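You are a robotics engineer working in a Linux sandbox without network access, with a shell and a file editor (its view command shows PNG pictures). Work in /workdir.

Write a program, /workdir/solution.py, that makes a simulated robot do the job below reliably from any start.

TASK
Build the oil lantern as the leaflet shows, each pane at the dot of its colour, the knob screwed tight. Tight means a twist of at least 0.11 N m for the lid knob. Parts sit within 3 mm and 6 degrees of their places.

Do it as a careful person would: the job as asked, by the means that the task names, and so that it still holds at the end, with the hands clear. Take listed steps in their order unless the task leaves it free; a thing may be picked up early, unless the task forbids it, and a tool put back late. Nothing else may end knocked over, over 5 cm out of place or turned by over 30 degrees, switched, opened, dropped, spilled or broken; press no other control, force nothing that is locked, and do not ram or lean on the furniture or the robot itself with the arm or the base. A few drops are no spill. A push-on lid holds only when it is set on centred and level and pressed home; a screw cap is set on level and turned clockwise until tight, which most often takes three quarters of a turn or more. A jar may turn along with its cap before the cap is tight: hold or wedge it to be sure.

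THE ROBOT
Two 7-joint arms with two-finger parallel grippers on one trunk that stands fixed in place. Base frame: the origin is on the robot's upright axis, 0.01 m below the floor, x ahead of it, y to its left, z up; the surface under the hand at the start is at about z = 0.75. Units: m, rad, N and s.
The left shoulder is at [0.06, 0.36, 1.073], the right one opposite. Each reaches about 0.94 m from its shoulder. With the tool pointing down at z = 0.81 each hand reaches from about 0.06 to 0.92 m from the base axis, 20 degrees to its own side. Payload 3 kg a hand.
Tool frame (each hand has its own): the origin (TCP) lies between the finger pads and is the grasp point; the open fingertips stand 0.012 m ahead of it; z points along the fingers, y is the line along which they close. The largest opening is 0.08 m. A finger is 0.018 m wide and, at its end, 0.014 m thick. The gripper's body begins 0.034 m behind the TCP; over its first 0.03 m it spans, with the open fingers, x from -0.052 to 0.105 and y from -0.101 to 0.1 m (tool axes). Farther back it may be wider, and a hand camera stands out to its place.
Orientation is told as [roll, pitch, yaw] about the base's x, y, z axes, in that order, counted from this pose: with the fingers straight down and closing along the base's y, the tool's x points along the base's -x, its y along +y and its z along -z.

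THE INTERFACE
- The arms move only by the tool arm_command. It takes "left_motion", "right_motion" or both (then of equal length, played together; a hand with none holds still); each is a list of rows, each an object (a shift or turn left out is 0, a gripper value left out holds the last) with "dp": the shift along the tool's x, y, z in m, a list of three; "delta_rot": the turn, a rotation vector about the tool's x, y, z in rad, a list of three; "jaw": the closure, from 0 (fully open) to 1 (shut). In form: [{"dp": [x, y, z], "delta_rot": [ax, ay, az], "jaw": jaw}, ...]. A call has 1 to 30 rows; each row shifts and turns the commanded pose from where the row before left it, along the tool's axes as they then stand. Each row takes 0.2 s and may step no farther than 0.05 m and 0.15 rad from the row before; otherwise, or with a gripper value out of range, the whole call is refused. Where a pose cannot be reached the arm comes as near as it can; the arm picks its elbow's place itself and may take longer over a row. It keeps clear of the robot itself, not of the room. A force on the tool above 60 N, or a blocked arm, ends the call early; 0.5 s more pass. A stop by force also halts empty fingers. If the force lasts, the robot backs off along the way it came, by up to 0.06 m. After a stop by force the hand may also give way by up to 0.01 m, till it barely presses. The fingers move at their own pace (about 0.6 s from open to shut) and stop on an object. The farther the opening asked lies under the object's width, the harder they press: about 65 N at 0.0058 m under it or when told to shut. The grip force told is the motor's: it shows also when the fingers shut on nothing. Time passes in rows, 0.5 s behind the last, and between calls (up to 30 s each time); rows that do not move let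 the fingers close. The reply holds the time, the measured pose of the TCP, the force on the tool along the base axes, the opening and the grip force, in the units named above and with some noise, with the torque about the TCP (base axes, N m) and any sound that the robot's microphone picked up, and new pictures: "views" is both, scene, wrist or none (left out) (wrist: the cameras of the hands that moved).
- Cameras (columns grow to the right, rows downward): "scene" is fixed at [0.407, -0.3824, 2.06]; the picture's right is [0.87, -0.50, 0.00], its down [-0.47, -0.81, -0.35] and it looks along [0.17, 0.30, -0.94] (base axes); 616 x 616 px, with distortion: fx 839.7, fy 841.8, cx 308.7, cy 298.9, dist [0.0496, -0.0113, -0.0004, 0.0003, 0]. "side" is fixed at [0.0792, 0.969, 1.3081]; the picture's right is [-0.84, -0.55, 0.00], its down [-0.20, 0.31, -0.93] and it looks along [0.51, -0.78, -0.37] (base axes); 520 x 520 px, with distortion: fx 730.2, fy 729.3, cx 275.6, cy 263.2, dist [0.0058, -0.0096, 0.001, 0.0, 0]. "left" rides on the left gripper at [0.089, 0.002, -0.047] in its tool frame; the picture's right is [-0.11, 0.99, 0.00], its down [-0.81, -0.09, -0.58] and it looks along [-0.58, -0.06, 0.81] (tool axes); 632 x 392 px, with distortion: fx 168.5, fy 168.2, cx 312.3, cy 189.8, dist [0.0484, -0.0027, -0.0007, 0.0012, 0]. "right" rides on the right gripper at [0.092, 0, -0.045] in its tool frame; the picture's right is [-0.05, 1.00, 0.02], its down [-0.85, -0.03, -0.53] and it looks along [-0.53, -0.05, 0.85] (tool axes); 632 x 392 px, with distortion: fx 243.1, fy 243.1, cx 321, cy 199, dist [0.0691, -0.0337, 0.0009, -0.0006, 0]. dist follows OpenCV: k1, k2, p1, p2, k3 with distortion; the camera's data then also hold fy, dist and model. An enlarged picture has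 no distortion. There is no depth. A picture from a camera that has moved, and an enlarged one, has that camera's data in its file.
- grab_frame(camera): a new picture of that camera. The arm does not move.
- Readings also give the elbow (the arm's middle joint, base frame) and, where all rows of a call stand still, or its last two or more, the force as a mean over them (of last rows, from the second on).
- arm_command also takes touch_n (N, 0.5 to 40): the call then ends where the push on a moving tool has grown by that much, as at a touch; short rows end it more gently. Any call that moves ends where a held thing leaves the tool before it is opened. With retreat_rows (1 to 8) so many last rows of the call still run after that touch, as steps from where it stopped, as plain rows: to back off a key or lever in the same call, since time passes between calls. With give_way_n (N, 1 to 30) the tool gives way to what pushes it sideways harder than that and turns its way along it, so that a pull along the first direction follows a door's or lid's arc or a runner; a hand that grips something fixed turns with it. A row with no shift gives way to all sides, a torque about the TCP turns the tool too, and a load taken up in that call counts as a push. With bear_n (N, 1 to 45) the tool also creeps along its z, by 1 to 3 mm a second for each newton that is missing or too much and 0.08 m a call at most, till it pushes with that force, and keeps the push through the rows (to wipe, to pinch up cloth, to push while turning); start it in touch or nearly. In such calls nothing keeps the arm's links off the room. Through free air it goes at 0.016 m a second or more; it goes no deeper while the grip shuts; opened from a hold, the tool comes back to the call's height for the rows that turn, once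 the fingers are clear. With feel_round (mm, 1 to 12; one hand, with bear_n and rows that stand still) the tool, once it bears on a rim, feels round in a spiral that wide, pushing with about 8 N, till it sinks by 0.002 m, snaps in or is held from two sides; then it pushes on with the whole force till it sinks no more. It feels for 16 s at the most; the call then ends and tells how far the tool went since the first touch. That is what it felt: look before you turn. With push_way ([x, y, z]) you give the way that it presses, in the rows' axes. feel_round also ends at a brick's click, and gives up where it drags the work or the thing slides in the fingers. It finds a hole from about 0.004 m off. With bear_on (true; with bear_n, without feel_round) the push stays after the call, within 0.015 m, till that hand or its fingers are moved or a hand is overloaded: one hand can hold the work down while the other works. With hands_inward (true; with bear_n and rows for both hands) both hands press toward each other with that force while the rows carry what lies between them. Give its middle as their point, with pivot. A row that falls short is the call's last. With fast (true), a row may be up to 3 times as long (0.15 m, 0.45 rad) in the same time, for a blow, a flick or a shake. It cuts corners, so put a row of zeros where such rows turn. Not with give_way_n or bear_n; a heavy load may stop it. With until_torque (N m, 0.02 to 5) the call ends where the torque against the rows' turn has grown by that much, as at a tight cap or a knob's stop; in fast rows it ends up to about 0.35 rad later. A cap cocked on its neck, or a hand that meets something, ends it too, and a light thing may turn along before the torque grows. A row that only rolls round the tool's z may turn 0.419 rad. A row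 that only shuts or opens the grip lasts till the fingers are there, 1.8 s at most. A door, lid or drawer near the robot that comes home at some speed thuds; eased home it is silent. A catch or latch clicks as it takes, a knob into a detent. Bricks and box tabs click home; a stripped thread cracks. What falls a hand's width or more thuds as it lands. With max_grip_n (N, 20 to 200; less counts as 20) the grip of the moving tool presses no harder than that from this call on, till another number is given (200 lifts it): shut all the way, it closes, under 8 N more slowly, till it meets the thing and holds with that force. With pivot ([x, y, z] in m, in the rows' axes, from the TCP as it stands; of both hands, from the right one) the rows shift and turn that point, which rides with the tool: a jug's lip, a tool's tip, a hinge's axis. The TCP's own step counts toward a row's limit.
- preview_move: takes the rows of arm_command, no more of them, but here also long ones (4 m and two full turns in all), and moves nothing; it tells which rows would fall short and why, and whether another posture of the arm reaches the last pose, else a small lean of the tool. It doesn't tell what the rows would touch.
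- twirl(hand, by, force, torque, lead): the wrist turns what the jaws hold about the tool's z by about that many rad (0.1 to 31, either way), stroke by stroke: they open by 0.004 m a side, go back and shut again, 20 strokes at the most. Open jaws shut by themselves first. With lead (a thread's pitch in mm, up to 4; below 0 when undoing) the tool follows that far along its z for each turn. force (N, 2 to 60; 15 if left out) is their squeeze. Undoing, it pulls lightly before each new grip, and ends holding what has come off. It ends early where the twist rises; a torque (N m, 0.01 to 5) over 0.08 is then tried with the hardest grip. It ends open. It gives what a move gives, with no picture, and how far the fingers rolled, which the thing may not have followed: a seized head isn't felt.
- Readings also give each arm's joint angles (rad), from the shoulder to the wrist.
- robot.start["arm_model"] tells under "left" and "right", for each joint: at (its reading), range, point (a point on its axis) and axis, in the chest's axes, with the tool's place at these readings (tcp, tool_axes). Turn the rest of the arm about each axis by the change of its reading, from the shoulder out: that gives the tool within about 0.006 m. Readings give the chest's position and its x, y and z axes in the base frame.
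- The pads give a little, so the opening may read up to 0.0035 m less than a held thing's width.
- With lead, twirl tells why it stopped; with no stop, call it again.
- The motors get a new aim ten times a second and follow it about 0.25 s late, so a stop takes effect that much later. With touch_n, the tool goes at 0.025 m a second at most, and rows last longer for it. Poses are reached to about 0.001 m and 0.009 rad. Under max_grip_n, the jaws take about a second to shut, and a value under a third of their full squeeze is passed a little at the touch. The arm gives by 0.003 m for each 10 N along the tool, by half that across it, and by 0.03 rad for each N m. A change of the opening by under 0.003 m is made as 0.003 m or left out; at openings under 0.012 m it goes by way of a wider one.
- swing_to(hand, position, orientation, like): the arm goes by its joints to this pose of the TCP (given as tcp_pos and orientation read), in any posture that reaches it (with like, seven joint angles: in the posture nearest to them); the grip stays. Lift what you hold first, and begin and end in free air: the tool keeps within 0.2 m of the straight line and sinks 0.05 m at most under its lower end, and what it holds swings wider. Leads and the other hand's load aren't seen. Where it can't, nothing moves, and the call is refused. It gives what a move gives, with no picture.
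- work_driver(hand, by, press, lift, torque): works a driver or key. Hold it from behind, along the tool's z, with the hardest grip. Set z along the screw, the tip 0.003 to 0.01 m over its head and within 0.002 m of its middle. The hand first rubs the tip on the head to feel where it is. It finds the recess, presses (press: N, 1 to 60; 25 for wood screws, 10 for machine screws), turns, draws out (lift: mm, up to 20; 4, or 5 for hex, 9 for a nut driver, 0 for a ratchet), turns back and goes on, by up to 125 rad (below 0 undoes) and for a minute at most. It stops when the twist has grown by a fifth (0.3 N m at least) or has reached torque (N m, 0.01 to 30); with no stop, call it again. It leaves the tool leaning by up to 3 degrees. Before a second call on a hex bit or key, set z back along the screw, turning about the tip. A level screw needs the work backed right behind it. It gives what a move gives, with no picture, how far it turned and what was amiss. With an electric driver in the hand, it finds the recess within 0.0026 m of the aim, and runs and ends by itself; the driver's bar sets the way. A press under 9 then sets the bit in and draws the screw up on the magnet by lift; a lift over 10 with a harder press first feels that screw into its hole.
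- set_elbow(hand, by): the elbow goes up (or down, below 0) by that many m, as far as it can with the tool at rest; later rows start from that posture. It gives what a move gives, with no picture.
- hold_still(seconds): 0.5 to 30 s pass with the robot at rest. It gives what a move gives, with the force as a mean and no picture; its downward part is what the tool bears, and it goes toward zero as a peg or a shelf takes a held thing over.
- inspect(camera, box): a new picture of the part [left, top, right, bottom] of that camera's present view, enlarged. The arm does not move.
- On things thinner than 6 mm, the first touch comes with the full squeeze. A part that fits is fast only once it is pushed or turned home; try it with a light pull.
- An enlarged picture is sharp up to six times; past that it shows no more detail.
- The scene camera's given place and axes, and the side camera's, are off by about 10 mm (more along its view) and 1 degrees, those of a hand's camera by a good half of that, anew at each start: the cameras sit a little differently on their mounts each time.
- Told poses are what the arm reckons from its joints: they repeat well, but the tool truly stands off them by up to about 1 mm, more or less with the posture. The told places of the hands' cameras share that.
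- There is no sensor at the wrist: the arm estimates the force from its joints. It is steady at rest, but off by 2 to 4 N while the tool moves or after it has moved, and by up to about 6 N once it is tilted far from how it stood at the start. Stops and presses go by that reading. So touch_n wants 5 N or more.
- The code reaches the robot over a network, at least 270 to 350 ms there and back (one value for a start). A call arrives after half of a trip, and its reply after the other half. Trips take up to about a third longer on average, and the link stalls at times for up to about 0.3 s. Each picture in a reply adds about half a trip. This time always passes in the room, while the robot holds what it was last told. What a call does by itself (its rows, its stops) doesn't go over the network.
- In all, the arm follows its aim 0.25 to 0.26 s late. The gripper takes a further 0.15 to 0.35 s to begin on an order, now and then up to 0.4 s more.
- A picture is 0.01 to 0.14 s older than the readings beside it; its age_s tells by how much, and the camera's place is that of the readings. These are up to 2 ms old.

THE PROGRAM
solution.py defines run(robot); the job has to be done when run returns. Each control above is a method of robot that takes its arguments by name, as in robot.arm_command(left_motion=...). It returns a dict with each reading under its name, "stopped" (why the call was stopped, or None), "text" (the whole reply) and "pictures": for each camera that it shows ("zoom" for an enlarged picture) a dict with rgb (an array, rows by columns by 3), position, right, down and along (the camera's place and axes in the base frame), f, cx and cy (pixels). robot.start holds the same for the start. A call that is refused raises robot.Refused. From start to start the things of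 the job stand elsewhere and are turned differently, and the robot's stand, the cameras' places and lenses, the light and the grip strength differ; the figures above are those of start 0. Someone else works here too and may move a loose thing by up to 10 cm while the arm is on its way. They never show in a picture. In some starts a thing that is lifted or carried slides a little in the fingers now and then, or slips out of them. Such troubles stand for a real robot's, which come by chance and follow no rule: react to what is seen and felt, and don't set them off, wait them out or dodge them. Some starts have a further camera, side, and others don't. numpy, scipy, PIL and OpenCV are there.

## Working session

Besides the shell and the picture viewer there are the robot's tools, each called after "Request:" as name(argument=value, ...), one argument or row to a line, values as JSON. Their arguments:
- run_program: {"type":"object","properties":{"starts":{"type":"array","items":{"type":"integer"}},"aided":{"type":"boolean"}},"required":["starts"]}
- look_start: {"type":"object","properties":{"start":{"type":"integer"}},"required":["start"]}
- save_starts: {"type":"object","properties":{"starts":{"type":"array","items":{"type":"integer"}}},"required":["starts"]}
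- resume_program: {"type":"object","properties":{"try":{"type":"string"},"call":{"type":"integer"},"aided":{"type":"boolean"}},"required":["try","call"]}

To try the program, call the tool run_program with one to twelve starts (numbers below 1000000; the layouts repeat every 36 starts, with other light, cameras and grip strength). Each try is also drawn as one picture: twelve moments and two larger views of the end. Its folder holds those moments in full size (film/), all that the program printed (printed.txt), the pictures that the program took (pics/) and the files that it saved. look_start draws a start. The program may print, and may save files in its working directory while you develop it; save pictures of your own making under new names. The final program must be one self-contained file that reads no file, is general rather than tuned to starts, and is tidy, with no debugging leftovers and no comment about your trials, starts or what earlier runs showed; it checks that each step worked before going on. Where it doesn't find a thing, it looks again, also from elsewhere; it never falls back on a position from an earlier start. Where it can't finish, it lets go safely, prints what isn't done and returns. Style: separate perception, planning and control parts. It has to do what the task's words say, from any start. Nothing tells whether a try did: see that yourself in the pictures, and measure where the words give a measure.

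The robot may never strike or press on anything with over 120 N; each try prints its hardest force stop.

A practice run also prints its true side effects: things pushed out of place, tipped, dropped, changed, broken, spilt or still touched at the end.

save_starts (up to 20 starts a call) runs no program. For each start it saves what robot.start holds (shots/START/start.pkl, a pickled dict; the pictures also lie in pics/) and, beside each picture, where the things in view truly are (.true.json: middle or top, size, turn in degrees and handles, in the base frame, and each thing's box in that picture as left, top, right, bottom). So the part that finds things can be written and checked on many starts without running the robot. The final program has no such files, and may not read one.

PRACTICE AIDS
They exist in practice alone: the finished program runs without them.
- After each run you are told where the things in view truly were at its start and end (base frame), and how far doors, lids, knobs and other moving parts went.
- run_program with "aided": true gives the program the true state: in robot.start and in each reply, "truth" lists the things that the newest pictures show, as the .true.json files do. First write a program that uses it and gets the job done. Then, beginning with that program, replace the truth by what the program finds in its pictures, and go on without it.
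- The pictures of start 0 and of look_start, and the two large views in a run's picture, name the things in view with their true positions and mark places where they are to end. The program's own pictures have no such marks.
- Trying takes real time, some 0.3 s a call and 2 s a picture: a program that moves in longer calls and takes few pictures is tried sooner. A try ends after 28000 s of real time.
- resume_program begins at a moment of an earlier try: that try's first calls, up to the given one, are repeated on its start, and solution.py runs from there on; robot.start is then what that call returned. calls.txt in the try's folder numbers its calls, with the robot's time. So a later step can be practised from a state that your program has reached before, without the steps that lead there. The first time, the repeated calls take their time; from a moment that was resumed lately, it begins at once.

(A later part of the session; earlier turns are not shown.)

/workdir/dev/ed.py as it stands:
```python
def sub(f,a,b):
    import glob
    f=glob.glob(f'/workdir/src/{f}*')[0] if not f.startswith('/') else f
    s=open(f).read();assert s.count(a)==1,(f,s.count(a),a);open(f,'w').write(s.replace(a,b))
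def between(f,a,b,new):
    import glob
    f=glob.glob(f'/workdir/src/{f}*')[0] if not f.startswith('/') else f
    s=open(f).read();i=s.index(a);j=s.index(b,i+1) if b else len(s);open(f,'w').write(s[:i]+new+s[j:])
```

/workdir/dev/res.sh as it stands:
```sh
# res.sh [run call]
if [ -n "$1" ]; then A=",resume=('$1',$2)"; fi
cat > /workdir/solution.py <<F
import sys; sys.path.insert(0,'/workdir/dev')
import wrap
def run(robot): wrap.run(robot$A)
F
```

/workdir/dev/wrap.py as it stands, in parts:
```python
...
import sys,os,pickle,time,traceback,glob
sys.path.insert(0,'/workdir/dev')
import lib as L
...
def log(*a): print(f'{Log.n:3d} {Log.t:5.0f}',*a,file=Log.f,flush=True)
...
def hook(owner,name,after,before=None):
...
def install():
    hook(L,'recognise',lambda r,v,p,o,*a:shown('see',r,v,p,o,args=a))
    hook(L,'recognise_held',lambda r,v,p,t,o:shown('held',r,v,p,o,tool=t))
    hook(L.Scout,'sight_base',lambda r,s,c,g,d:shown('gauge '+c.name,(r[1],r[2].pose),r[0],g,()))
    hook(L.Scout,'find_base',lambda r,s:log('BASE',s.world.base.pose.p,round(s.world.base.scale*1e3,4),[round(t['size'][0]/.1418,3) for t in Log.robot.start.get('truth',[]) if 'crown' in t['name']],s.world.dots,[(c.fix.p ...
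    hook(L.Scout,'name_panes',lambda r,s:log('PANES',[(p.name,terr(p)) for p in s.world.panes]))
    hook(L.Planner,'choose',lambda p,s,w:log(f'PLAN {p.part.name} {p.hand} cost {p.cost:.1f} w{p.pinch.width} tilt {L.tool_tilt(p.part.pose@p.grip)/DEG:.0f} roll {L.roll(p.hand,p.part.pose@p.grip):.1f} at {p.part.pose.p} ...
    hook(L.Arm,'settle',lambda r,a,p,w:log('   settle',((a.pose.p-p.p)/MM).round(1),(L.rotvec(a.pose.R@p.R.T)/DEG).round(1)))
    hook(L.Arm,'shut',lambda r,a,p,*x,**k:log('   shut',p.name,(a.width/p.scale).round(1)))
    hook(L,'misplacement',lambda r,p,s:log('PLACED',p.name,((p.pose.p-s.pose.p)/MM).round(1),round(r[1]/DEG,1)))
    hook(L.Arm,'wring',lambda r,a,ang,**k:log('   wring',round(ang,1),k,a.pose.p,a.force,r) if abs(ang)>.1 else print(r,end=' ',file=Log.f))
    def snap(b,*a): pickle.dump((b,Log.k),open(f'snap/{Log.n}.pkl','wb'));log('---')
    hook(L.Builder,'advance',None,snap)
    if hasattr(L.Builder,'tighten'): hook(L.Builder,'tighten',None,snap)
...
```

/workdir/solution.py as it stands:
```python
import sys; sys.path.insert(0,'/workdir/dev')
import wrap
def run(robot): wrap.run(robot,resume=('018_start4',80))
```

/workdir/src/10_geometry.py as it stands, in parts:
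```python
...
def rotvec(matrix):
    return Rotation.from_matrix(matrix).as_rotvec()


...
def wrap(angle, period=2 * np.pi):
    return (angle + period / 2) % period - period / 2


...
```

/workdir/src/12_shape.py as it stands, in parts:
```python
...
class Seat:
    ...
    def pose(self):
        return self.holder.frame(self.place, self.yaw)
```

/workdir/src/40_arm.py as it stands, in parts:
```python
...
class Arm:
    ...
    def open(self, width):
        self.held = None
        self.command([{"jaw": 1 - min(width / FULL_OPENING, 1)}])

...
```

```bash
cd /workdir/runs/021_start4 && awk '$1>=205 && $1<=365' log.txt | grep -v -e '---' | cut -c1-130 | head -120
```

```text
205   377   #90 see post 0.69 d[ 0.3  0.3 -0.4] r[ 0.4 -0.   0.6] true[ 0.  -0.7  0.3] 0.3s
205   377 PLACED post [ 0.3  0.3 -0.4] 0.7
205   377 PLAN post right cost 1.2 w18.4 tilt 0 roll -0.6 at [0.677 0.092 0.758] -> base 0.3s
207   381   #91 see post rack 0.50 d[-0.3  0.1  0.1] r[-0.  -0.   0.6]  0.1s
208   381   #92 see post 0.74 d[ 0.5  1.4 -0.1] r[  0.2  -0.1 -59.5] true[1.1 0.3 0.4] 0.6s
208   381 PLAN post right cost 1.3 w18.4 tilt 0 roll -0.6 at [0.677 0.093 0.758] -> base 0.1s
210   384   #93 see post rack 0.50 d[ 0.1 -0.2  0. ] r[-0. -0.  0.]  0.1s
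211   384   #94 see post 0.75 d[ 0.   0.1 -0.1] r[-0.   0.  -0.1] true[1.2 0.2 0.3] 0.6s
213   387   #95 see post 0.75 d[0.3 0.3 0. ] r[-0.2 -0.  -0.1] true[1.5 0.6 0.3] 0.2s
214   388    settle [-0.7 -0.1  0.3] [ 0.2 -0.2  0.3]
216   392    shut post 18.1
218   394   #96 held post 0.49 d[-0.3  0.3  0. ] r[ 0.2  0.2 -0. ] true[1.4 0.8 0.1] 1.2s
220   398   #97 see base 0.95 d[ 1.1 -0.5 -0.2] r[-0.  0.  0.]  0.1s
221   398   #98 held post 0.58 d[-0.1 -0.1  0. ] r[-0.1  0.1 -0.1] true[0.2 0.3 0.3] 0.1s
223   401   #99 see base 0.92 d[-0.4  0.3  0.2] r[-0.  0.  0.]  0.1s
224   401   #100 held post 0.57 d[-0. -0.  0.] r[-0.  0. -0.] true[ 0.5  1.3 -0.2] 0.1s
225   403    settle [-0.1 -0.1  0.5] [-0.  -0.1 -0.2]
226   405    ! right [0.6499, -0.0198, 0.8331] [1.3, 1.7, 0.2] 0.0182 stopped in row 5 (right hand): touch
227   423    ! right [0.6499, -0.0191, 0.8217] [5.1, 2.0, 7.9] 0.0182 the right tool went since the first touch: [0.0001, 0.001, -
230   426   #101 see post 0.72 d[ 0.2  0.7 -0.4] r[ 0.4 -0.  -0.4] true[0.  0.2 0.3] 0.3s
230   426 PLACED post [ 0.2  0.7 -0.4] 0.6
230   426 PLAN post left cost 0.8 w18.4 tilt 0 roll -0.1 at [0.723 0.083 0.758] -> base 0.3s
234   442   #102 see post rack 0.67 d[-1.2  1.4 -0.2] r[ 0.  -0.  -0.1]  0.1s
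235   442   #103 see post 0.74 d[-0.   0.2 -0.1] r[ -0.4  -0.3 -24.6] true[-0.3  0.7  0.2] 0.6s
235   442 PLAN post left cost 0.7 w18.4 tilt 1 roll -0.5 at [0.722 0.084 0.758] -> base 0.1s
237   445   #104 see post rack 0.62 d[-0.1 -0.5 -0.4] r[-0.  -0.  -0.1]  0.1s
238   445   #105 see post 0.75 d[ 0.3  0.  -0.1] r[-0.   0.1  0.2] true[-0.1  0.2 -0.3] 0.7s
240   448   #106 see post 0.78 d[0.4 0.6 0.2] r[ 0.3 -0.1 -0.4] true[ 0.2  0.5 -0.1] 0.2s
241   450    settle [0.2 0.  0.1] [-0.1  0.1  0.1]
243   454    shut post 17.9
245   455   #107 held post 0.66 d[-0.3 -0.   0.4] r[ 0.1 -0.2  0.1] true[0.5 0.5 0. ] 0.1s
247   460   #108 see base 0.84 d[-0.2  1.2 -0.6] r[-0.  -0.  -0.2]  0.1s
248   460   #109 held post 0.64 d[-0.4 -0.   0. ] r[-0.1  0.2  0.1] true[ 0.4 -0.5 -0.9] 0.1s
250   462   #110 see base 0.85 d[-0.2  0.4 -0.4] r[ 0.  -0.   0.1]  0.1s
251   462   #111 held post 0.61 d[-0.1 -0.1 -0. ] r[-0.1 -0.   0.1] true[-0.1 -0.3 -0.2] 0.1s
255   467    settle [ 0.2  0.6 -0.5] [-0.2  0.2 -0.3]
259   472   #112 see post 0.66 d[ 0.4  0.4 -0.3] r[ 0.   0.3 -1.8] true[ 0.1  1.  -0.6] 0.3s
259   472 PLACED post [ 0.4  0.4 -0.3] 1.8
259   472 PLAN post left cost 0.9 w18.4 tilt 0 roll -0.1 at [0.685 0.141 0.758] -> base 0.2s
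261   477   #113 see post rack 0.53 d[1.  0.6 0. ] r[ 0.  -0.   0.1]  0.1s
262   477   #114 see post 0.75 d[ 0.1 -1.3 -0.1] r[ -0.3  -0.3 -47.4] true[-0.2 -0.5 -0.3] 0.7s
262   477 PLAN post left cost 0.6 w18.4 tilt 0 roll 1.2 at [0.686 0.14  0.758] -> base 0.1s
264   482   #115 see post rack 0.59 d[-0.1 -0.6 -0. ] r[-0.   0.   0.3]  0.1s
265   482   #116 see post 0.76 d[ 0.4  1.1 -0. ] r[ 0.3 -0.2 -0. ] true[-0.2 -0.1 -0.3] 0.6s
267   485   #117 see post 0.73 d[-0.   0.1  0.1] r[0.1 0.  0.1] true[-0.2 -0.1 -0.2] 0.2s
269   488    settle [-0.1  0.3 -0. ] [ 0.2 -0.2  0.2]
271   492    shut post 18.1
273   493   #118 held post 0.65 d[ 0.  -0.   0.6] r[-0.   0.1 -0. ] true[-0.2  0.2 -0.5] 0.1s
275   497   #119 see base 0.88 d[ 0.3 -0.7  0.3] r[-0.  -0.   0.1]  0.1s
276   497   #120 held post 0.68 d[0.  0.1 0.1] r[ 0.1  0.  -0.1] true[ 0.4 -0.1 -0. ] 0.1s
278   500   #121 see base 0.84 d[-0.1  0.3  0.3] r[-0. -0. -0.]  0.1s
279   500   #122 held post 0.63 d[-0.  0.  0.] r[0. 0. 0.] true[ 0.   0.1 -0.1] 0.1s
283   505    settle [-0.  -0.6  0.7] [-0.   0.   0.2]
284   507    ! left [0.5976, -0.0446, 0.8214] [-0.3, 0.2, 0.0] 0.0182 stopped in row 6 (left hand): touch
287   510   #123 see post 0.65 d[-0.3 -0.  -0.3] r[-0.2 -0.4  0.6] true[-0.3  1.1 -0. ] 0.3s
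287   510 PLACED post [-0.3 -0.  -0.3] 0.8
287   510 PLAN post left cost 1.0 w18.4 tilt 7 roll 0.9 at [0.732 0.132 0.758] -> base 0.1s
289   514   #124 see post rack 0.61 d[-0.2  0.1 -0. ] r[ 0.   0.  -0.6]  0.1s
290   514   #125 see post 0.77 d[-0.1 -0.3 -0.1] r[ -0.   -0.4 -40.2] true[-0.6 -0.2 -0.2] 0.6s
290   514 PLAN post left cost 1.0 w18.4 tilt 7 roll 0.2 at [0.732 0.132 0.758] -> base 0.1s
292   518   #126 see post rack 0.52 d[-0.1  0.4 -0.2] r[ 0.  -0.   0.2]  0.1s
293   518   #127 see post 0.78 d[ 0.4 -0.7 -0.1] r[-0.1  0.2  0.3] true[-0.2 -0.3 -0.4] 0.6s
295   520   #128 see post 0.76 d[-0.1 -0.4 -0.1] r[-0.1 -0.1  0. ] true[-0.4 -0.7 -0.5] 0.2s
297   523    settle [-0.6 -0.  -0. ] [-0.1  0.  -0.1]
299   527    shut post 18.1
301   528   #129 held post 0.61 d[-0.1  0.1  0.4] r[0.2 0.1 0.1] true[ 0.6 -0.9 -0.7] 0.1s
303   533   #130 see base 0.89 d[ 0.  -0.  -0.4] r[ 0. -0.  0.]  0.1s
304   533   #131 held post 0.70 d[ 0.   0.1 -0. ] r[ 0.  -0.  -0.1] true[-0.9 -0.1 -0.7] 0.1s
306   536   #132 see base 0.91 d[ 0.3  0.1 -0.2] r[ 0. -0. -0.]  0.1s
307   536   #133 held post 0.68 d[-0.   0.1  0. ] r[ 0.  0. -0.] true[-0.9 -0.3 -0.9] 0.1s
311   541    settle [ 0.2  0.1 -0.1] [-0.3  0.1 -0.1]
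312   542    ! left [0.5916, -0.1023, 0.8342] [-1.3, 0.3, -0.5] 0.0182 stopped in row 3 (left hand): touch
313   547    ! left [0.5906, -0.1028, 0.8221] [-0.3, 0.2, -0.5] 0.0182 the left tool went since the first touch: [-0.0014, -0.0004
316   550   #134 see post 0.77 d[-0.9 -0.1 -0.3] r[-0.2  0.5  0. ] true[-0.4  0.1 -0.5] 0.3s
316   550 PLACED post [-0.9 -0.1 -0.3] 0.6
316   550 PLAN purple pane right cost 2.3 w2.8 tilt 0 roll 0.0 at [ 0.65  -0.288  0.744] -> base 0.3s
320   566   #135 see pane rack 0.73 d[-0.1  0.   0.3] r[0. 0. 0.]  0.2s
321   566   #136 see purple pane 0.80 d[-0.  -0.1 -0. ] r[0.  0.1 0. ] true[ 0.2 -1.1  0.1] 0.4s
323   568   #137 see purple pane 0.81 d[-0.1  0.4 -0.1] r[ 0.  -0.1  0. ] true[ 0.1 -0.8 -0. ] 0.1s
325   571    settle [0.  0.4 0.1] [ 0.1  0.  -0.2]
327   574    shut purple pane 2.9
329   576   #138 held purple pane 0.83 d[ 0.  -0.1 -0. ] r[-0.1 -0.   0.4] true[ 0.1 -0.8  0. ] 0.0s
331   581   #139 see base 0.88 d[ 0.2 -1.2  0.3] r[-0.   0.  -0.1]  0.2s
332   581   #140 held purple pane 0.84 d[ 0.1 -0.  -0. ] r[-0.1 -0.  -0.3] true[-0.2 -0.8 -0.2] 0.0s
334   583   #141 see base 0.90 d[-0.2  0.2  0.2] r[-0. -0. -0.]  0.1s
335   583   #142 held purple pane 0.84 d[ 0.1 -0.  -0. ] r[-0.1 -0.  -0. ] true[-0.5  0.4 -0.1] 0.0s
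336   585    settle [-0.2  0.  -0.4] [-0.1  0.   0.1]
341   596   #143 see purple pane 0.81 d[ 0.2  0.1 -0. ] r[-0.   0.   0.3] true[ 0.1 -0.2 -0.2] 0.1s
341   596 PLACED purple pane [ 0.2  0.1 -0. ] 0.3
341   596 PLAN red pane right cost 2.3 w2.8 tilt 0 roll -0.0 at [ 0.623 -0.268  0.744] -> base 0.3s
343   601   #144 see pane rack 0.76 d[-0.1  0.2 -0.1] r[0. 0. 0.]  0.1s
344   601   #145 see red pane 0.87 d[ 0.  -0.1 -0. ] r[ 0.  -0.  -0.1] true[ 0.1 -1.  -0.1] 0.4s
346   603   #146 see red pane 0.88 d[0.3 0.1 0. ] r[ 0.  -0.   0.1] true[ 0.4 -0.8 -0.1] 0.1s
347   605    settle [ 0.1  0.2 -1.2] [-0.1 -0.1 -0.1]
349   608    shut red pane 2.9
351   610   #147 held red pane 0.88 d[ 0.1 -0.1 -0.1] r[-0.   0.   0.3] true[-0.1  0.   0.5] 0.0s
353   614   #148 see base 0.85 d[-0.1 -0.2  0.2] r[-0.  -0.   0.1]  0.1s
354   614   #149 held red pane 0.82 d[ 0.  -0.1 -0. ] r[-0.  0.  0.] true[0.2 0.  0.3] 0.0s
356   616   #150 see base 0.87 d[ 0.2 -0.2  0.2] r[-0. -0.  0.]  0.1s
357   616   #151 held red pane 0.86 d[-0.1  0.   0. ] r[-0.   0.  -0.1] true[ 0.2 -0.3  0.7] 0.0s
360   620    settle [ 0.1 -0.  -0. ] [-0.  -0.2  0.1]
362   628    ! right [0.6246, -0.032, 0.8222] [1.6, 1.6, 0.1] 0.0029 stopped in row 3 (right hand): touch
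365   631   #152 see red pane 0.85 d[ 1.2  0.8 -0. ] r[-0. -0.  0.] true[ 1.1 -1.   0.1] 0.1s
365   631 PLACED red pane [ 1.2  0.8 -0. ] 0.0
365   631 PLAN blue pane right cost 2.3 w2.8 tilt 0 roll -0.1 at [ 0.596 -0.248  0.744] -> base 0.3s
```

```bash
cd /workdir && cat > dev/dg.py <<'F'
"""digest of run logs"""
import sys,glob,re,collections
for d in sorted(glob.glob(f'/workdir/runs/{sys.argv[1]}*'),key=lambda d:int(d.split('start')[1])):
    T=open(d+'/log.txt').read().split('\n');o=[];low={}
    for l in T:
        w=l.split()
        m=re.search(r'#(\d+) (see|held) ([a-z ]+) (\d\.\d\d)',l)
        if 'PLACED' in l: o.append(w[3][:3])
        elif 'TROUBLE' in l: o.append(f'<{w[0]} '+' '.join(w[3:])+'>')
        elif 'went since' in l: o.append('~')
        elif ' ! ' in l and not l.endswith('touch'): o.append(f'[{w[0]} '+l[l.rindex(']')+2:][:90]+']')
        elif 'END' in l or ' real ' in l or 'Error' in l: o.append(l[-90:] if 'END' not in l else 'END')
    print(d[14:],*o,'\n')
F
python - <<'F'
import sys; sys.path.insert(0,'/workdir/dev')
from ed import *
sub('/workdir/dev/wrap.py',"    hook(L.Arm,'shut'","    hook(L.Arm,'touch',lambda r,a,p,*x:log('   touched' if r else '   reached',((a.pose.p-p.p)/MM).round(1),(L.rotvec(a.pose.R@p.R.T)/DEG).round(1)))\n    hook(L.Arm,'shut'")
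F
python dev/dg.py 021; sh dev/res.sh; cat solution.py
```

```text
021_start4 ~ dis cup can pos pos ~ pos pos pos ~ pos pur red blu ora gre yel cro bow lid kno END 690  1110 real 1199 cpu 45 

import sys; sys.path.insert(0,'/workdir/dev')
import wrap
def run(robot): wrap.run(robot)
```

Request:
run_program(
  starts=[1,2,3,5,6,7,8,9,10,11],
  aided=true,
)

```text
start 1: the program ran to its end; ended at 1502 s after 864 calls; force stops 0; side effects: none; picture: runs/022_start1/film.png
truly, at the start (base frame, m): grooved post middle [0.466, 0.148, 0.794], turned -102.0 degrees; grooved post middle [0.475, 0.099, 0.794], turned 118.0 degrees; grooved post middle [0.513, 0.157, 0.794], turned 101.0 degrees; grooved post middle [0.522, 0.108, 0.794], turned 109.0 degrees; grooved post middle [0.56, 0.165, 0.794], turned 129.0 degrees; grooved post middle [0.569, 0.117, 0.794], turned -92.0 degrees; red pane middle [0.6, -0.161, 0.778], turned 100.0 degrees; orange pane middle [0.77, -0.13, 0.778], turned 100.0 degrees; yellow pane middle [0.702, -0.142, 0.778], turned -80.0 degrees; green pane middle [0.668, -0.149, 0.778], turned 100.0 degrees; blue pane middle [0.736, -0.136, 0.778], turned -80.0 degrees; purple pane middle [0.634, -0.155, 0.778], turned 100.0 degrees; drip dish middle [0.461, 0.38, 0.74], turned 102.0 degrees; candle cup middle [0.754, -0.294, 0.744], turned -33.0 degrees; votive candle middle [0.522, 0.262, 0.749], turned 81.0 degrees; lantern crown middle [0.462, -0.289, 0.738], turned -105.0 degrees
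truly, at the end (base frame, m): grooved post middle [0.578, 0.032, 0.79], turned -111.0 degrees; grooved post middle [0.557, -0.024, 0.79], turned -171.0 degrees; grooved post middle [0.637, 0.041, 0.79], turned -171.0 degrees; grooved post middle [0.594, -0.07, 0.79], turned 129.0 degrees; grooved post middle [0.674, -0.006, 0.79], turned 129.0 degrees; grooved post middle [0.653, -0.061, 0.79], turned -172.0 degrees; red pane middle [0.575, -0.047, 0.789], turned 128.0 degrees; orange pane middle [0.623, -0.065, 0.789], turned 8.0 degrees; yellow pane middle [0.663, -0.033, 0.789], turned -112.0 degrees; green pane middle [0.656, 0.017, 0.789], turned 128.0 degrees; blue pane middle [0.608, 0.037, 0.789], turned -171.0 degrees; purple pane middle [0.567, 0.004, 0.789], turned 69.0 degrees; drip dish middle [0.616, -0.014, 0.752], turned 40.0 degrees; candle cup middle [0.615, -0.015, 0.759], turned -39.0 degrees; votive candle middle [0.615, -0.015, 0.769], turned 60.0 degrees; lantern crown middle [0.616, -0.015, 0.837], turned -111.0 degrees

start 2: the program ran to its end; ended at 671 s after 401 calls; force stops 1, the hardest at 60 N; side effects: ol post4 is still touched; picture: runs/022_start2/film.png
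truly, at the start (base frame, m): grooved post middle [0.72, -0.208, 0.804], turned 21.0 degrees; grooved post middle [0.721, -0.157, 0.804], turned -11.0 degrees; grooved post middle [0.67, -0.207, 0.804], turned -68.0 degrees; grooved post middle [0.672, -0.156, 0.804], turned -172.0 degrees; grooved post middle [0.622, -0.206, 0.804], turned -71.0 degrees; grooved post middle [0.623, -0.155, 0.804], turned -77.0 degrees; red pane middle [0.612, 0.208, 0.788], turned 79.0 degrees; orange pane middle [0.647, 0.201, 0.788], turned 79.0 degrees; yellow pane middle [0.681, 0.194, 0.788], turned -101.0 degrees; green pane middle [0.508, 0.228, 0.788], turned 79.0 degrees; blue pane middle [0.578, 0.215, 0.788], turned -101.0 degrees; purple pane middle [0.543, 0.221, 0.788], turned 79.0 degrees; drip dish middle [0.587, 0.398, 0.749], turned -1.0 degrees; candle cup middle [0.574, 0.3, 0.753], turned 1.0 degrees; votive candle middle [0.379, 0.103, 0.759], turned 67.0 degrees; lantern crown middle [0.387, -0.338, 0.747], turned 34.0 degrees
truly, at the end (base frame, m): grooved post middle [0.718, -0.21, 0.804], turned 22.0 degrees; grooved post middle [0.719, -0.16, 0.804], turned -10.0 degrees; grooved post middle [0.669, -0.209, 0.804], turned -67.0 degrees; grooved post middle [0.67, -0.159, 0.804], turned -171.0 degrees; grooved post middle [0.663, 0.021, 0.926], turned 42.0 degrees; grooved post middle [0.69, 0.005, 0.8], turned -11.0 degrees; red pane middle [0.612, 0.208, 0.788], turned 79.0 degrees; orange pane middle [0.647, 0.201, 0.788], turned 79.0 degrees; yellow pane middle [0.681, 0.194, 0.788], turned -101.0 degrees; green pane middle [0.508, 0.228, 0.788], turned 79.0 degrees; blue pane middle [0.578, 0.215, 0.788], turned -101.0 degrees; purple pane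 middle [0.543, 0.221, 0.788], turned 79.0 degrees; drip dish middle [0.631, 0.016, 0.761], turned 6.0 degrees; candle cup middle [0.631, 0.016, 0.769], turned 22.0 degrees; votive candle middle [0.632, 0.016, 0.778], turned -32.0 degrees; lantern crown middle [0.387, -0.338, 0.747], turned 34.0 degrees

start 3: the program ran to its end; ended at 1144 s after 678 calls; force stops 0; side effects: none; picture: runs/022_start3/film.png
truly, at the start (base frame, m): grooved post middle [0.63, 0.182, 0.796], turned 67.0 degrees; grooved post middle [0.656, 0.14, 0.796], turned 34.0 degrees; grooved post middle [0.67, 0.208, 0.796], turned -83.0 degrees; grooved post middle [0.697, 0.166, 0.796], turned -169.0 degrees; grooved post middle [0.71, 0.234, 0.796], turned -37.0 degrees; grooved post middle [0.737, 0.192, 0.796], turned 145.0 degrees; red pane middle [0.778, -0.22, 0.78], turned 79.0 degrees; orange pane middle [0.643, -0.193, 0.78], turned 79.0 degrees; yellow pane middle [0.677, -0.2, 0.78], turned 79.0 degrees; green pane middle [0.609, -0.186, 0.78], turned 79.0 degrees; blue pane middle [0.744, -0.213, 0.78], turned -101.0 degrees; purple pane middle [0.71, -0.206, 0.78], turned -101.0 degrees; drip dish middle [0.811, 0.166, 0.743], turned -125.0 degrees; candle cup middle [0.805, -0.005, 0.746], turned -34.0 degrees; votive candle middle [0.885, 0.28, 0.752], turned -49.0 degrees; lantern crown middle [0.539, -0.344, 0.74], turned -88.0 degrees
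truly, at the end (base frame, m): grooved post middle [0.718, -0.022, 0.792], turned -14.0 degrees; grooved post middle [0.702, 0.036, 0.792], turned 46.0 degrees; grooved post middle [0.645, 0.051, 0.792], turned -134.0 degrees; grooved post middle [0.676, -0.064, 0.792], turned 164.0 degrees; grooved post middle [0.619, -0.048, 0.792], turned -135.0 degrees; grooved post middle [0.603, 0.009, 0.792], turned 166.0 degrees; red pane middle [0.624, 0.03, 0.791], turned 45.0 degrees; orange pane middle [0.611, -0.02, 0.791], turned 105.0 degrees; yellow pane middle [0.648, -0.056, 0.791], turned -16.0 degrees; green pane middle [0.697, -0.043, 0.791], turned 44.0 degrees; blue pane middle [0.71, 0.007, 0.791], turned -76.0 degrees; purple pane middle [0.673, 0.043, 0.791], turned -15.0 degrees; drip dish middle [0.661, -0.006, 0.754], turned 176.0 degrees; candle cup middle [0.66, -0.006, 0.762], turned 71.0 degrees; votive candle middle [0.66, -0.005, 0.771], turned -63.0 degrees; lantern crown middle [0.661, -0.006, 0.839], turned -75.0 degrees

start 5: the program ran to its end; ended at 458 s after 269 calls; force stops 0; side effects: ol drip is still touched; picture: runs/022_start5/film.png
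truly, at the start (base frame, m): grooved post middle [0.619, -0.127, 0.793], turned 141.0 degrees; grooved post middle [0.615, -0.178, 0.793], turned -93.0 degrees; grooved post middle [0.668, -0.131, 0.793], turned 31.0 degrees; grooved post middle [0.664, -0.181, 0.793], turned -108.0 degrees; grooved post middle [0.717, -0.134, 0.793], turned 27.0 degrees; grooved post middle [0.713, -0.185, 0.793], turned -62.0 degrees; red pane middle [0.54, 0.189, 0.777], turned 103.0 degrees; orange pane middle [0.642, 0.213, 0.777], turned 103.0 degrees; yellow pane middle [0.608, 0.205, 0.777], turned -77.0 degrees; green pane middle [0.711, 0.23, 0.777], turned 103.0 degrees; blue pane middle [0.574, 0.197, 0.777], turned -77.0 degrees; purple pane middle [0.677, 0.221, 0.777], turned 103.0 degrees; drip dish middle [0.801, -0.293, 0.739], turned 56.0 degrees; candle cup middle [0.762, 0.258, 0.743], turned 166.0 degrees; votive candle middle [0.707, 0.375, 0.748], turned 167.0 degrees; lantern crown middle [0.558, -0.302, 0.736], turned 128.0 degrees
truly, at the end (base frame, m): grooved post middle [0.619, -0.127, 0.793], turned 141.0 degrees; grooved post middle [0.615, -0.178, 0.793], turned -93.0 degrees; grooved post middle [0.668, -0.131, 0.793], turned 31.0 degrees; grooved post middle [0.664, -0.181, 0.793], turned -108.0 degrees; grooved post middle [0.717, -0.134, 0.793], turned 27.0 degrees; grooved post middle [0.713, -0.185, 0.793], turned -62.0 degrees; red pane middle [0.54, 0.189, 0.777], turned 103.0 degrees; orange pane middle [0.642, 0.213, 0.777], turned 103.0 degrees; yellow pane middle [0.608, 0.205, 0.777], turned -77.0 degrees; green pane middle [0.711, 0.23, 0.777], turned 103.0 degrees; blue pane middle [0.574, 0.197, 0.777], turned -77.0 degrees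; purple pane middle [0.677, 0.221, 0.777], turned 103.0 degrees; drip dish middle [0.632, 0.044, 0.848], turned 23.0 degrees; candle cup middle [0.762, 0.258, 0.743], turned 166.0 degrees; votive candle middle [0.707, 0.375, 0.748], turned 167.0 degrees; lantern crown middle [0.558, -0.302, 0.736], turned 128.0 degrees

start 6: the program ran to its end; ended at 176 s after 77 calls; force stops 0; side effects: none; picture: runs/022_start6/film.png
truly, at the start (base frame, m): grooved post middle [0.629, 0.063, 0.809], turned 64.0 degrees; grooved post middle [0.623, 0.012, 0.809], turned -99.0 degrees; grooved post middle [0.678, 0.058, 0.809], turned -124.0 degrees; grooved post middle [0.673, 0.007, 0.809], turned 16.0 degrees; grooved post middle [0.727, 0.053, 0.809], turned -78.0 degrees; grooved post middle [0.722, 0.001, 0.809], turned 72.0 degrees; red pane middle [0.509, -0.318, 0.792], turned 97.0 degrees; orange pane middle [0.687, -0.296, 0.792], turned -83.0 degrees; yellow pane middle [0.616, -0.305, 0.792], turned 97.0 degrees; green pane middle [0.58, -0.309, 0.792], turned 97.0 degrees; blue pane middle [0.545, -0.313, 0.792], turned 97.0 degrees; purple pane middle [0.651, -0.3, 0.792], turned -83.0 degrees; drip dish middle [0.866, 0.011, 0.754], turned 29.0 degrees; candle cup middle [0.738, -0.482, 0.758], turned 118.0 degrees; votive candle middle [0.607, 0.121, 0.763], turned 85.0 degrees; lantern crown middle [0.454, -0.466, 0.751], turned -179.0 degrees
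truly, at the end (base frame, m): grooved post middle [0.629, 0.063, 0.809], turned 64.0 degrees; grooved post middle [0.623, 0.012, 0.809], turned -99.0 degrees; grooved post middle [0.678, 0.058, 0.809], turned -124.0 degrees; grooved post middle [0.673, 0.007, 0.809], turned 16.0 degrees; grooved post middle [0.727, 0.053, 0.809], turned -78.0 degrees; grooved post middle [0.722, 0.001, 0.809], turned 72.0 degrees; red pane middle [0.509, -0.318, 0.792], turned 97.0 degrees; orange pane middle [0.687, -0.296, 0.792], turned -83.0 degrees; yellow pane middle [0.616, -0.305, 0.792], turned 97.0 degrees; green pane middle [0.58, -0.309, 0.792], turned 97.0 degrees; blue pane middle [0.545, -0.313, 0.792], turned 97.0 degrees; purple pane middle [0.651, -0.3, 0.792], turned -83.0 degrees; drip dish middle [0.866, 0.011, 0.754], turned 29.0 degrees; candle cup middle [0.738, -0.482, 0.758], turned 118.0 degrees; votive candle middle [0.607, 0.121, 0.763], turned 85.0 degrees; lantern crown middle [0.454, -0.466, 0.751], turned -179.0 degrees

start 7: the program ran to its end; ended at 33 s after 11 calls; force stops 0; side effects: none; picture: runs/022_start7/film.png
truly, at the start (base frame, m): grooved post middle [0.628, -0.063, 0.802], turned 76.0 degrees; grooved post middle [0.623, -0.112, 0.802], turned -148.0 degrees; grooved post middle [0.675, -0.068, 0.802], turned 109.0 degrees; grooved post middle [0.67, -0.116, 0.802], turned 78.0 degrees; grooved post middle [0.722, -0.072, 0.802], turned -47.0 degrees; grooved post middle [0.717, -0.121, 0.802], turned 6.0 degrees; red pane middle [0.455, -0.389, 0.786], turned -103.0 degrees; orange pane middle [0.587, -0.42, 0.786], turned -103.0 degrees; yellow pane middle [0.554, -0.412, 0.786], turned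 77.0 degrees; green pane middle [0.422, -0.381, 0.786], turned 77.0 degrees; blue pane middle [0.521, -0.404, 0.786], turned -103.0 degrees; purple pane middle [0.488, -0.397, 0.786], turned -103.0 degrees; drip dish middle [0.499, -0.174, 0.75], turned -49.0 degrees; candle cup middle [0.746, 0.038, 0.753], turned 39.0 degrees; votive candle middle [0.508, 0.041, 0.759], turned 85.0 degrees; lantern crown middle [0.389, -0.524, 0.747], turned -103.0 degrees
truly, at the end (base frame, m): grooved post middle [0.628, -0.063, 0.802], turned 76.0 degrees; grooved post middle [0.623, -0.112, 0.802], turned -148.0 degrees; grooved post middle [0.675, -0.068, 0.802], turned 109.0 degrees; grooved post middle [0.67, -0.116, 0.802], turned 78.0 degrees; grooved post middle [0.722, -0.072, 0.802], turned -47.0 degrees; grooved post middle [0.717, -0.121, 0.802], turned 6.0 degrees; red pane middle [0.455, -0.389, 0.786], turned -103.0 degrees; orange pane middle [0.587, -0.42, 0.786], turned -103.0 degrees; yellow pane middle [0.554, -0.412, 0.786], turned 77.0 degrees; green pane middle [0.422, -0.381, 0.786], turned 77.0 degrees; blue pane middle [0.521, -0.404, 0.786], turned -103.0 degrees; purple pane middle [0.488, -0.397, 0.786], turned -103.0 degrees; drip dish middle [0.499, -0.174, 0.75], turned -49.0 degrees; candle cup middle [0.746, 0.038, 0.753], turned 39.0 degrees; votive candle middle [0.508, 0.041, 0.759], turned 85.0 degrees; lantern crown middle [0.389, -0.524, 0.747], turned -103.0 degrees

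start 8: the program ran to its end; ended at 843 s after 477 calls; force stops 0; side effects: the hand isn't clear of ol blue; picture: runs/022_start8/film.png
truly, at the start (base frame, m): grooved post middle [0.445, 0.31, 0.792], turned 122.0 degrees; grooved post middle [0.446, 0.262, 0.792], turned -106.0 degrees; grooved post middle [0.492, 0.311, 0.792], turned 116.0 degrees; grooved post middle [0.493, 0.263, 0.792], turned 176.0 degrees; grooved post middle [0.538, 0.312, 0.792], turned -52.0 degrees; grooved post middle [0.539, 0.264, 0.792], turned -59.0 degrees; red pane middle [0.63, -0.068, 0.776], turned 116.0 degrees; orange pane middle [0.66, -0.053, 0.776], turned 116.0 degrees; yellow pane middle [0.719, -0.024, 0.776], turned 116.0 degrees; green pane middle [0.779, 0.005, 0.776], turned -64.0 degrees; blue pane middle [0.749, -0.01, 0.776], turned 116.0 degrees; purple pane middle [0.689, -0.039, 0.776], turned -64.0 degrees; drip dish middle [0.619, 0.277, 0.74], turned -168.0 degrees; candle cup middle [0.411, 0.135, 0.744], turned 153.0 degrees; votive candle middle [0.654, 0.524, 0.749], turned 177.0 degrees; lantern crown middle [0.532, -0.236, 0.738], turned 28.0 degrees
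truly, at the end (base frame, m): grooved post middle [0.738, 0.129, 0.788], turned 146.0 degrees; grooved post middle [0.733, 0.072, 0.788], turned -155.0 degrees; grooved post middle [0.681, 0.047, 0.788], turned 26.0 degrees; grooved post middle [0.639, 0.137, 0.788], turned 147.0 degrees; grooved post middle [0.69, 0.162, 0.788], turned -35.0 degrees; grooved post middle [0.634, 0.08, 0.788], turned -35.0 degrees; red pane middle [0.637, 0.108, 0.787], turned 86.0 degrees; orange pane middle [0.658, 0.064, 0.787], turned 145.0 degrees; yellow pane middle [0.706, 0.06, 0.787], turned 26.0 degrees; green pane middle [0.779, 0.005, 0.776], turned -64.0 degrees; blue pane middle [0.714, 0.145, 0.787], turned 146.0 degrees; purple pane middle [0.665, 0.15, 0.787], turned -154.0 degrees; drip dish middle [0.686, 0.105, 0.751], turned -68.0 degrees; candle cup middle [0.687, 0.105, 0.759], turned 164.0 degrees; votive candle middle [0.687, 0.104, 0.768], turned 142.0 degrees; lantern crown middle [0.532, -0.236, 0.738], turned 28.0 degrees

start 9: the program ran to its end; ended at 949 s after 578 calls; force stops 0; side effects: none; picture: runs/022_start9/film.png
truly, at the start (base frame, m): grooved post middle [0.706, -0.321, 0.793], turned -13.0 degrees; grooved post middle [0.704, -0.273, 0.793], turned 107.0 degrees; grooved post middle [0.66, -0.323, 0.793], turned 175.0 degrees; grooved post middle [0.658, -0.275, 0.793], turned 123.0 degrees; grooved post middle [0.613, -0.325, 0.793], turned -122.0 degrees; grooved post middle [0.611, -0.276, 0.793], turned 117.0 degrees; red pane middle [0.638, 0.046, 0.777], turned -99.0 degrees; orange pane middle [0.472, 0.074, 0.777], turned -99.0 degrees; yellow pane middle [0.505, 0.069, 0.777], turned -99.0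 degrees; green pane middle [0.605, 0.052, 0.777], turned 81.0 degrees; blue pane middle [0.538, 0.063, 0.777], turned -99.0 degrees; purple pane middle [0.572, 0.058, 0.777], turned 81.0 degrees; drip dish middle [0.733, -0.48, 0.74], turned -74.0 degrees; candle cup middle [0.361, 0.053, 0.744], turned 157.0 degrees; votive candle middle [0.694, 0.086, 0.749], turned -111.0 degrees; lantern crown middle [0.515, -0.425, 0.738], turned -114.0 degrees
truly, at the end (base frame, m): grooved post middle [0.598, -0.2, 0.789], turned -116.0 degrees; grooved post middle [0.705, -0.273, 0.793], turned 107.0 degrees; grooved post middle [0.651, -0.097, 0.789], turned -177.0 degrees; grooved post middle [0.658, -0.274, 0.793], turned 122.0 degrees; grooved post middle [0.682, -0.145, 0.789], turned -117.0 degrees; grooved post middle [0.656, -0.197, 0.789], turned -178.0 degrees; red pane middle [0.638, 0.046, 0.777], turned -99.0 degrees; orange pane middle [0.472, 0.074, 0.777], turned -99.0 degrees; yellow pane middle [0.505, 0.069, 0.777], turned -99.0 degrees; green pane middle [0.605, 0.052, 0.777], turned 81.0 degrees; blue pane middle [0.538, 0.063, 0.777], turned -99.0 degrees; purple pane middle [0.572, 0.058, 0.777], turned 81.0 degrees; drip dish middle [0.624, -0.149, 0.752], turned -101.0 degrees; candle cup middle [0.624, -0.148, 0.759], turned 115.0 degrees; votive candle middle [0.624, -0.148, 0.768], turned -63.0 degrees; lantern crown middle [0.515, -0.425, 0.738], turned -114.0 degrees

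start 10: the program ran to its end; ended at 617 s after 410 calls; force stops 0; side effects: ol post4 is still touched; picture: runs/022_start10/film.png
truly, at the start (base frame, m): grooved post middle [0.761, -0.154, 0.799], turned 140.0 degrees; grooved post middle [0.754, -0.103, 0.799], turned -66.0 degrees; grooved post middle [0.711, -0.161, 0.799], turned 165.0 degrees; grooved post middle [0.705, -0.109, 0.799], turned 27.0 degrees; grooved post middle [0.662, -0.167, 0.799], turned 113.0 degrees; grooved post middle [0.655, -0.115, 0.799], turned 145.0 degrees; red pane middle [0.641, 0.215, 0.782], turned -94.0 degrees; orange pane middle [0.749, 0.207, 0.782], turned -94.0 degrees; yellow pane middle [0.677, 0.212, 0.782], turned -94.0 degrees; green pane middle [0.713, 0.21, 0.782], turned -94.0 degrees; blue pane middle [0.569, 0.22, 0.782], turned -94.0 degrees; purple pane middle [0.605, 0.217, 0.782], turned -94.0 degrees; drip dish middle [0.468, 0.371, 0.743], turned -167.0 degrees; candle cup middle [0.492, 0.252, 0.747], turned 172.0 degrees; votive candle middle [0.582, 0.377, 0.752], turned -7.0 degrees; lantern crown middle [0.413, -0.214, 0.74], turned 133.0 degrees
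truly, at the end (base frame, m): grooved post middle [0.76, -0.155, 0.799], turned 140.0 degrees; grooved post middle [0.753, -0.104, 0.799], turned -66.0 degrees; grooved post middle [0.71, -0.162, 0.799], turned 165.0 degrees; grooved post middle [0.704, -0.11, 0.799], turned 27.0 degrees; grooved post middle [0.69, -0.004, 0.934], turned 146.0 degrees; grooved post middle [0.704, 0.001, 0.795], turned 94.0 degrees; red pane middle [0.641, 0.215, 0.782], turned -94.0 degrees; orange pane middle [0.749, 0.207, 0.782], turned -94.0 degrees; yellow pane middle [0.677, 0.212, 0.782], turned -94.0 degrees; green pane middle [0.713, 0.21, 0.782], turned -94.0 degrees; blue pane middle [0.569, 0.22, 0.782], turned -94.0 degrees; purple pane middle [0.605, 0.217, 0.782], turned -94.0 degrees; drip dish middle [0.648, 0.028, 0.755], turned 167.0 degrees; candle cup middle [0.647, 0.028, 0.763], turned 160.0 degrees; votive candle middle [0.647, 0.029, 0.772], turned -3.0 degrees; lantern crown middle [0.413, -0.214, 0.74], turned 133.0 degrees

start 11: the program ran to its end; ended at 975 s after 593 calls; force stops 0; side effects: none; picture: runs/022_start11/film.png
truly, at the start (base frame, m): grooved post middle [0.708, 0.334, 0.803], turned 99.0 degrees; grooved post middle [0.71, 0.284, 0.803], turned -94.0 degrees; grooved post middle [0.757, 0.335, 0.803], turned -55.0 degrees; grooved post middle [0.758, 0.285, 0.803], turned -149.0 degrees; grooved post middle [0.805, 0.336, 0.803], turned -120.0 degrees; grooved post middle [0.806, 0.286, 0.803], turned -37.0 degrees; red pane middle [0.621, -0.037, 0.787], turned -122.0 degrees; orange pane middle [0.591, -0.018, 0.787], turned 58.0 degrees; yellow pane middle [0.68, -0.074, 0.787], turned 58.0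 degrees; green pane middle [0.709, -0.093, 0.787], turned 57.0 degrees; blue pane middle [0.65, -0.056, 0.787], turned 58.0 degrees; purple pane middle [0.738, -0.112, 0.787], turned 58.0 degrees; drip dish middle [0.799, -0.322, 0.749], turned 68.0 degrees; candle cup middle [0.478, 0.116, 0.753], turned -7.0 degrees; votive candle middle [0.487, -0.007, 0.758], turned -98.0 degrees; lantern crown middle [0.526, -0.19, 0.746], turned -11.0 degrees
truly, at the end (base frame, m): grooved post middle [0.774, -0.003, 0.799], turned 52.0 degrees; grooved post middle [0.728, 0.108, 0.799], turned -128.0 degrees; grooved post middle [0.792, 0.413, 0.75], turned -31.0 degrees; grooved post middle [0.758, 0.285, 0.803], turned -149.0 degrees; grooved post middle [0.811, 0.044, 0.799], turned -8.0 degrees; grooved post middle [0.788, 0.1, 0.799], turned -67.0 degrees; red pane middle [0.621, -0.037, 0.787], turned -122.0 degrees; orange pane middle [0.591, -0.018, 0.787], turned 58.0 degrees; yellow pane middle [0.68, -0.074, 0.787], turned 58.0 degrees; green pane middle [0.709, -0.093, 0.787], turned 57.0 degrees; blue pane middle [0.65, -0.056, 0.787], turned 58.0 degrees; purple pane middle [0.738, -0.112, 0.787], turned 58.0 degrees; drip dish middle [0.751, 0.051, 0.76], turned 31.0 degrees; candle cup middle [0.751, 0.052, 0.768], turned -45.0 degrees; votive candle middle [0.751, 0.052, 0.777], turned -150.0 degrees; lantern crown middle [0.526, -0.19, 0.746], turned -11.0 degrees
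```

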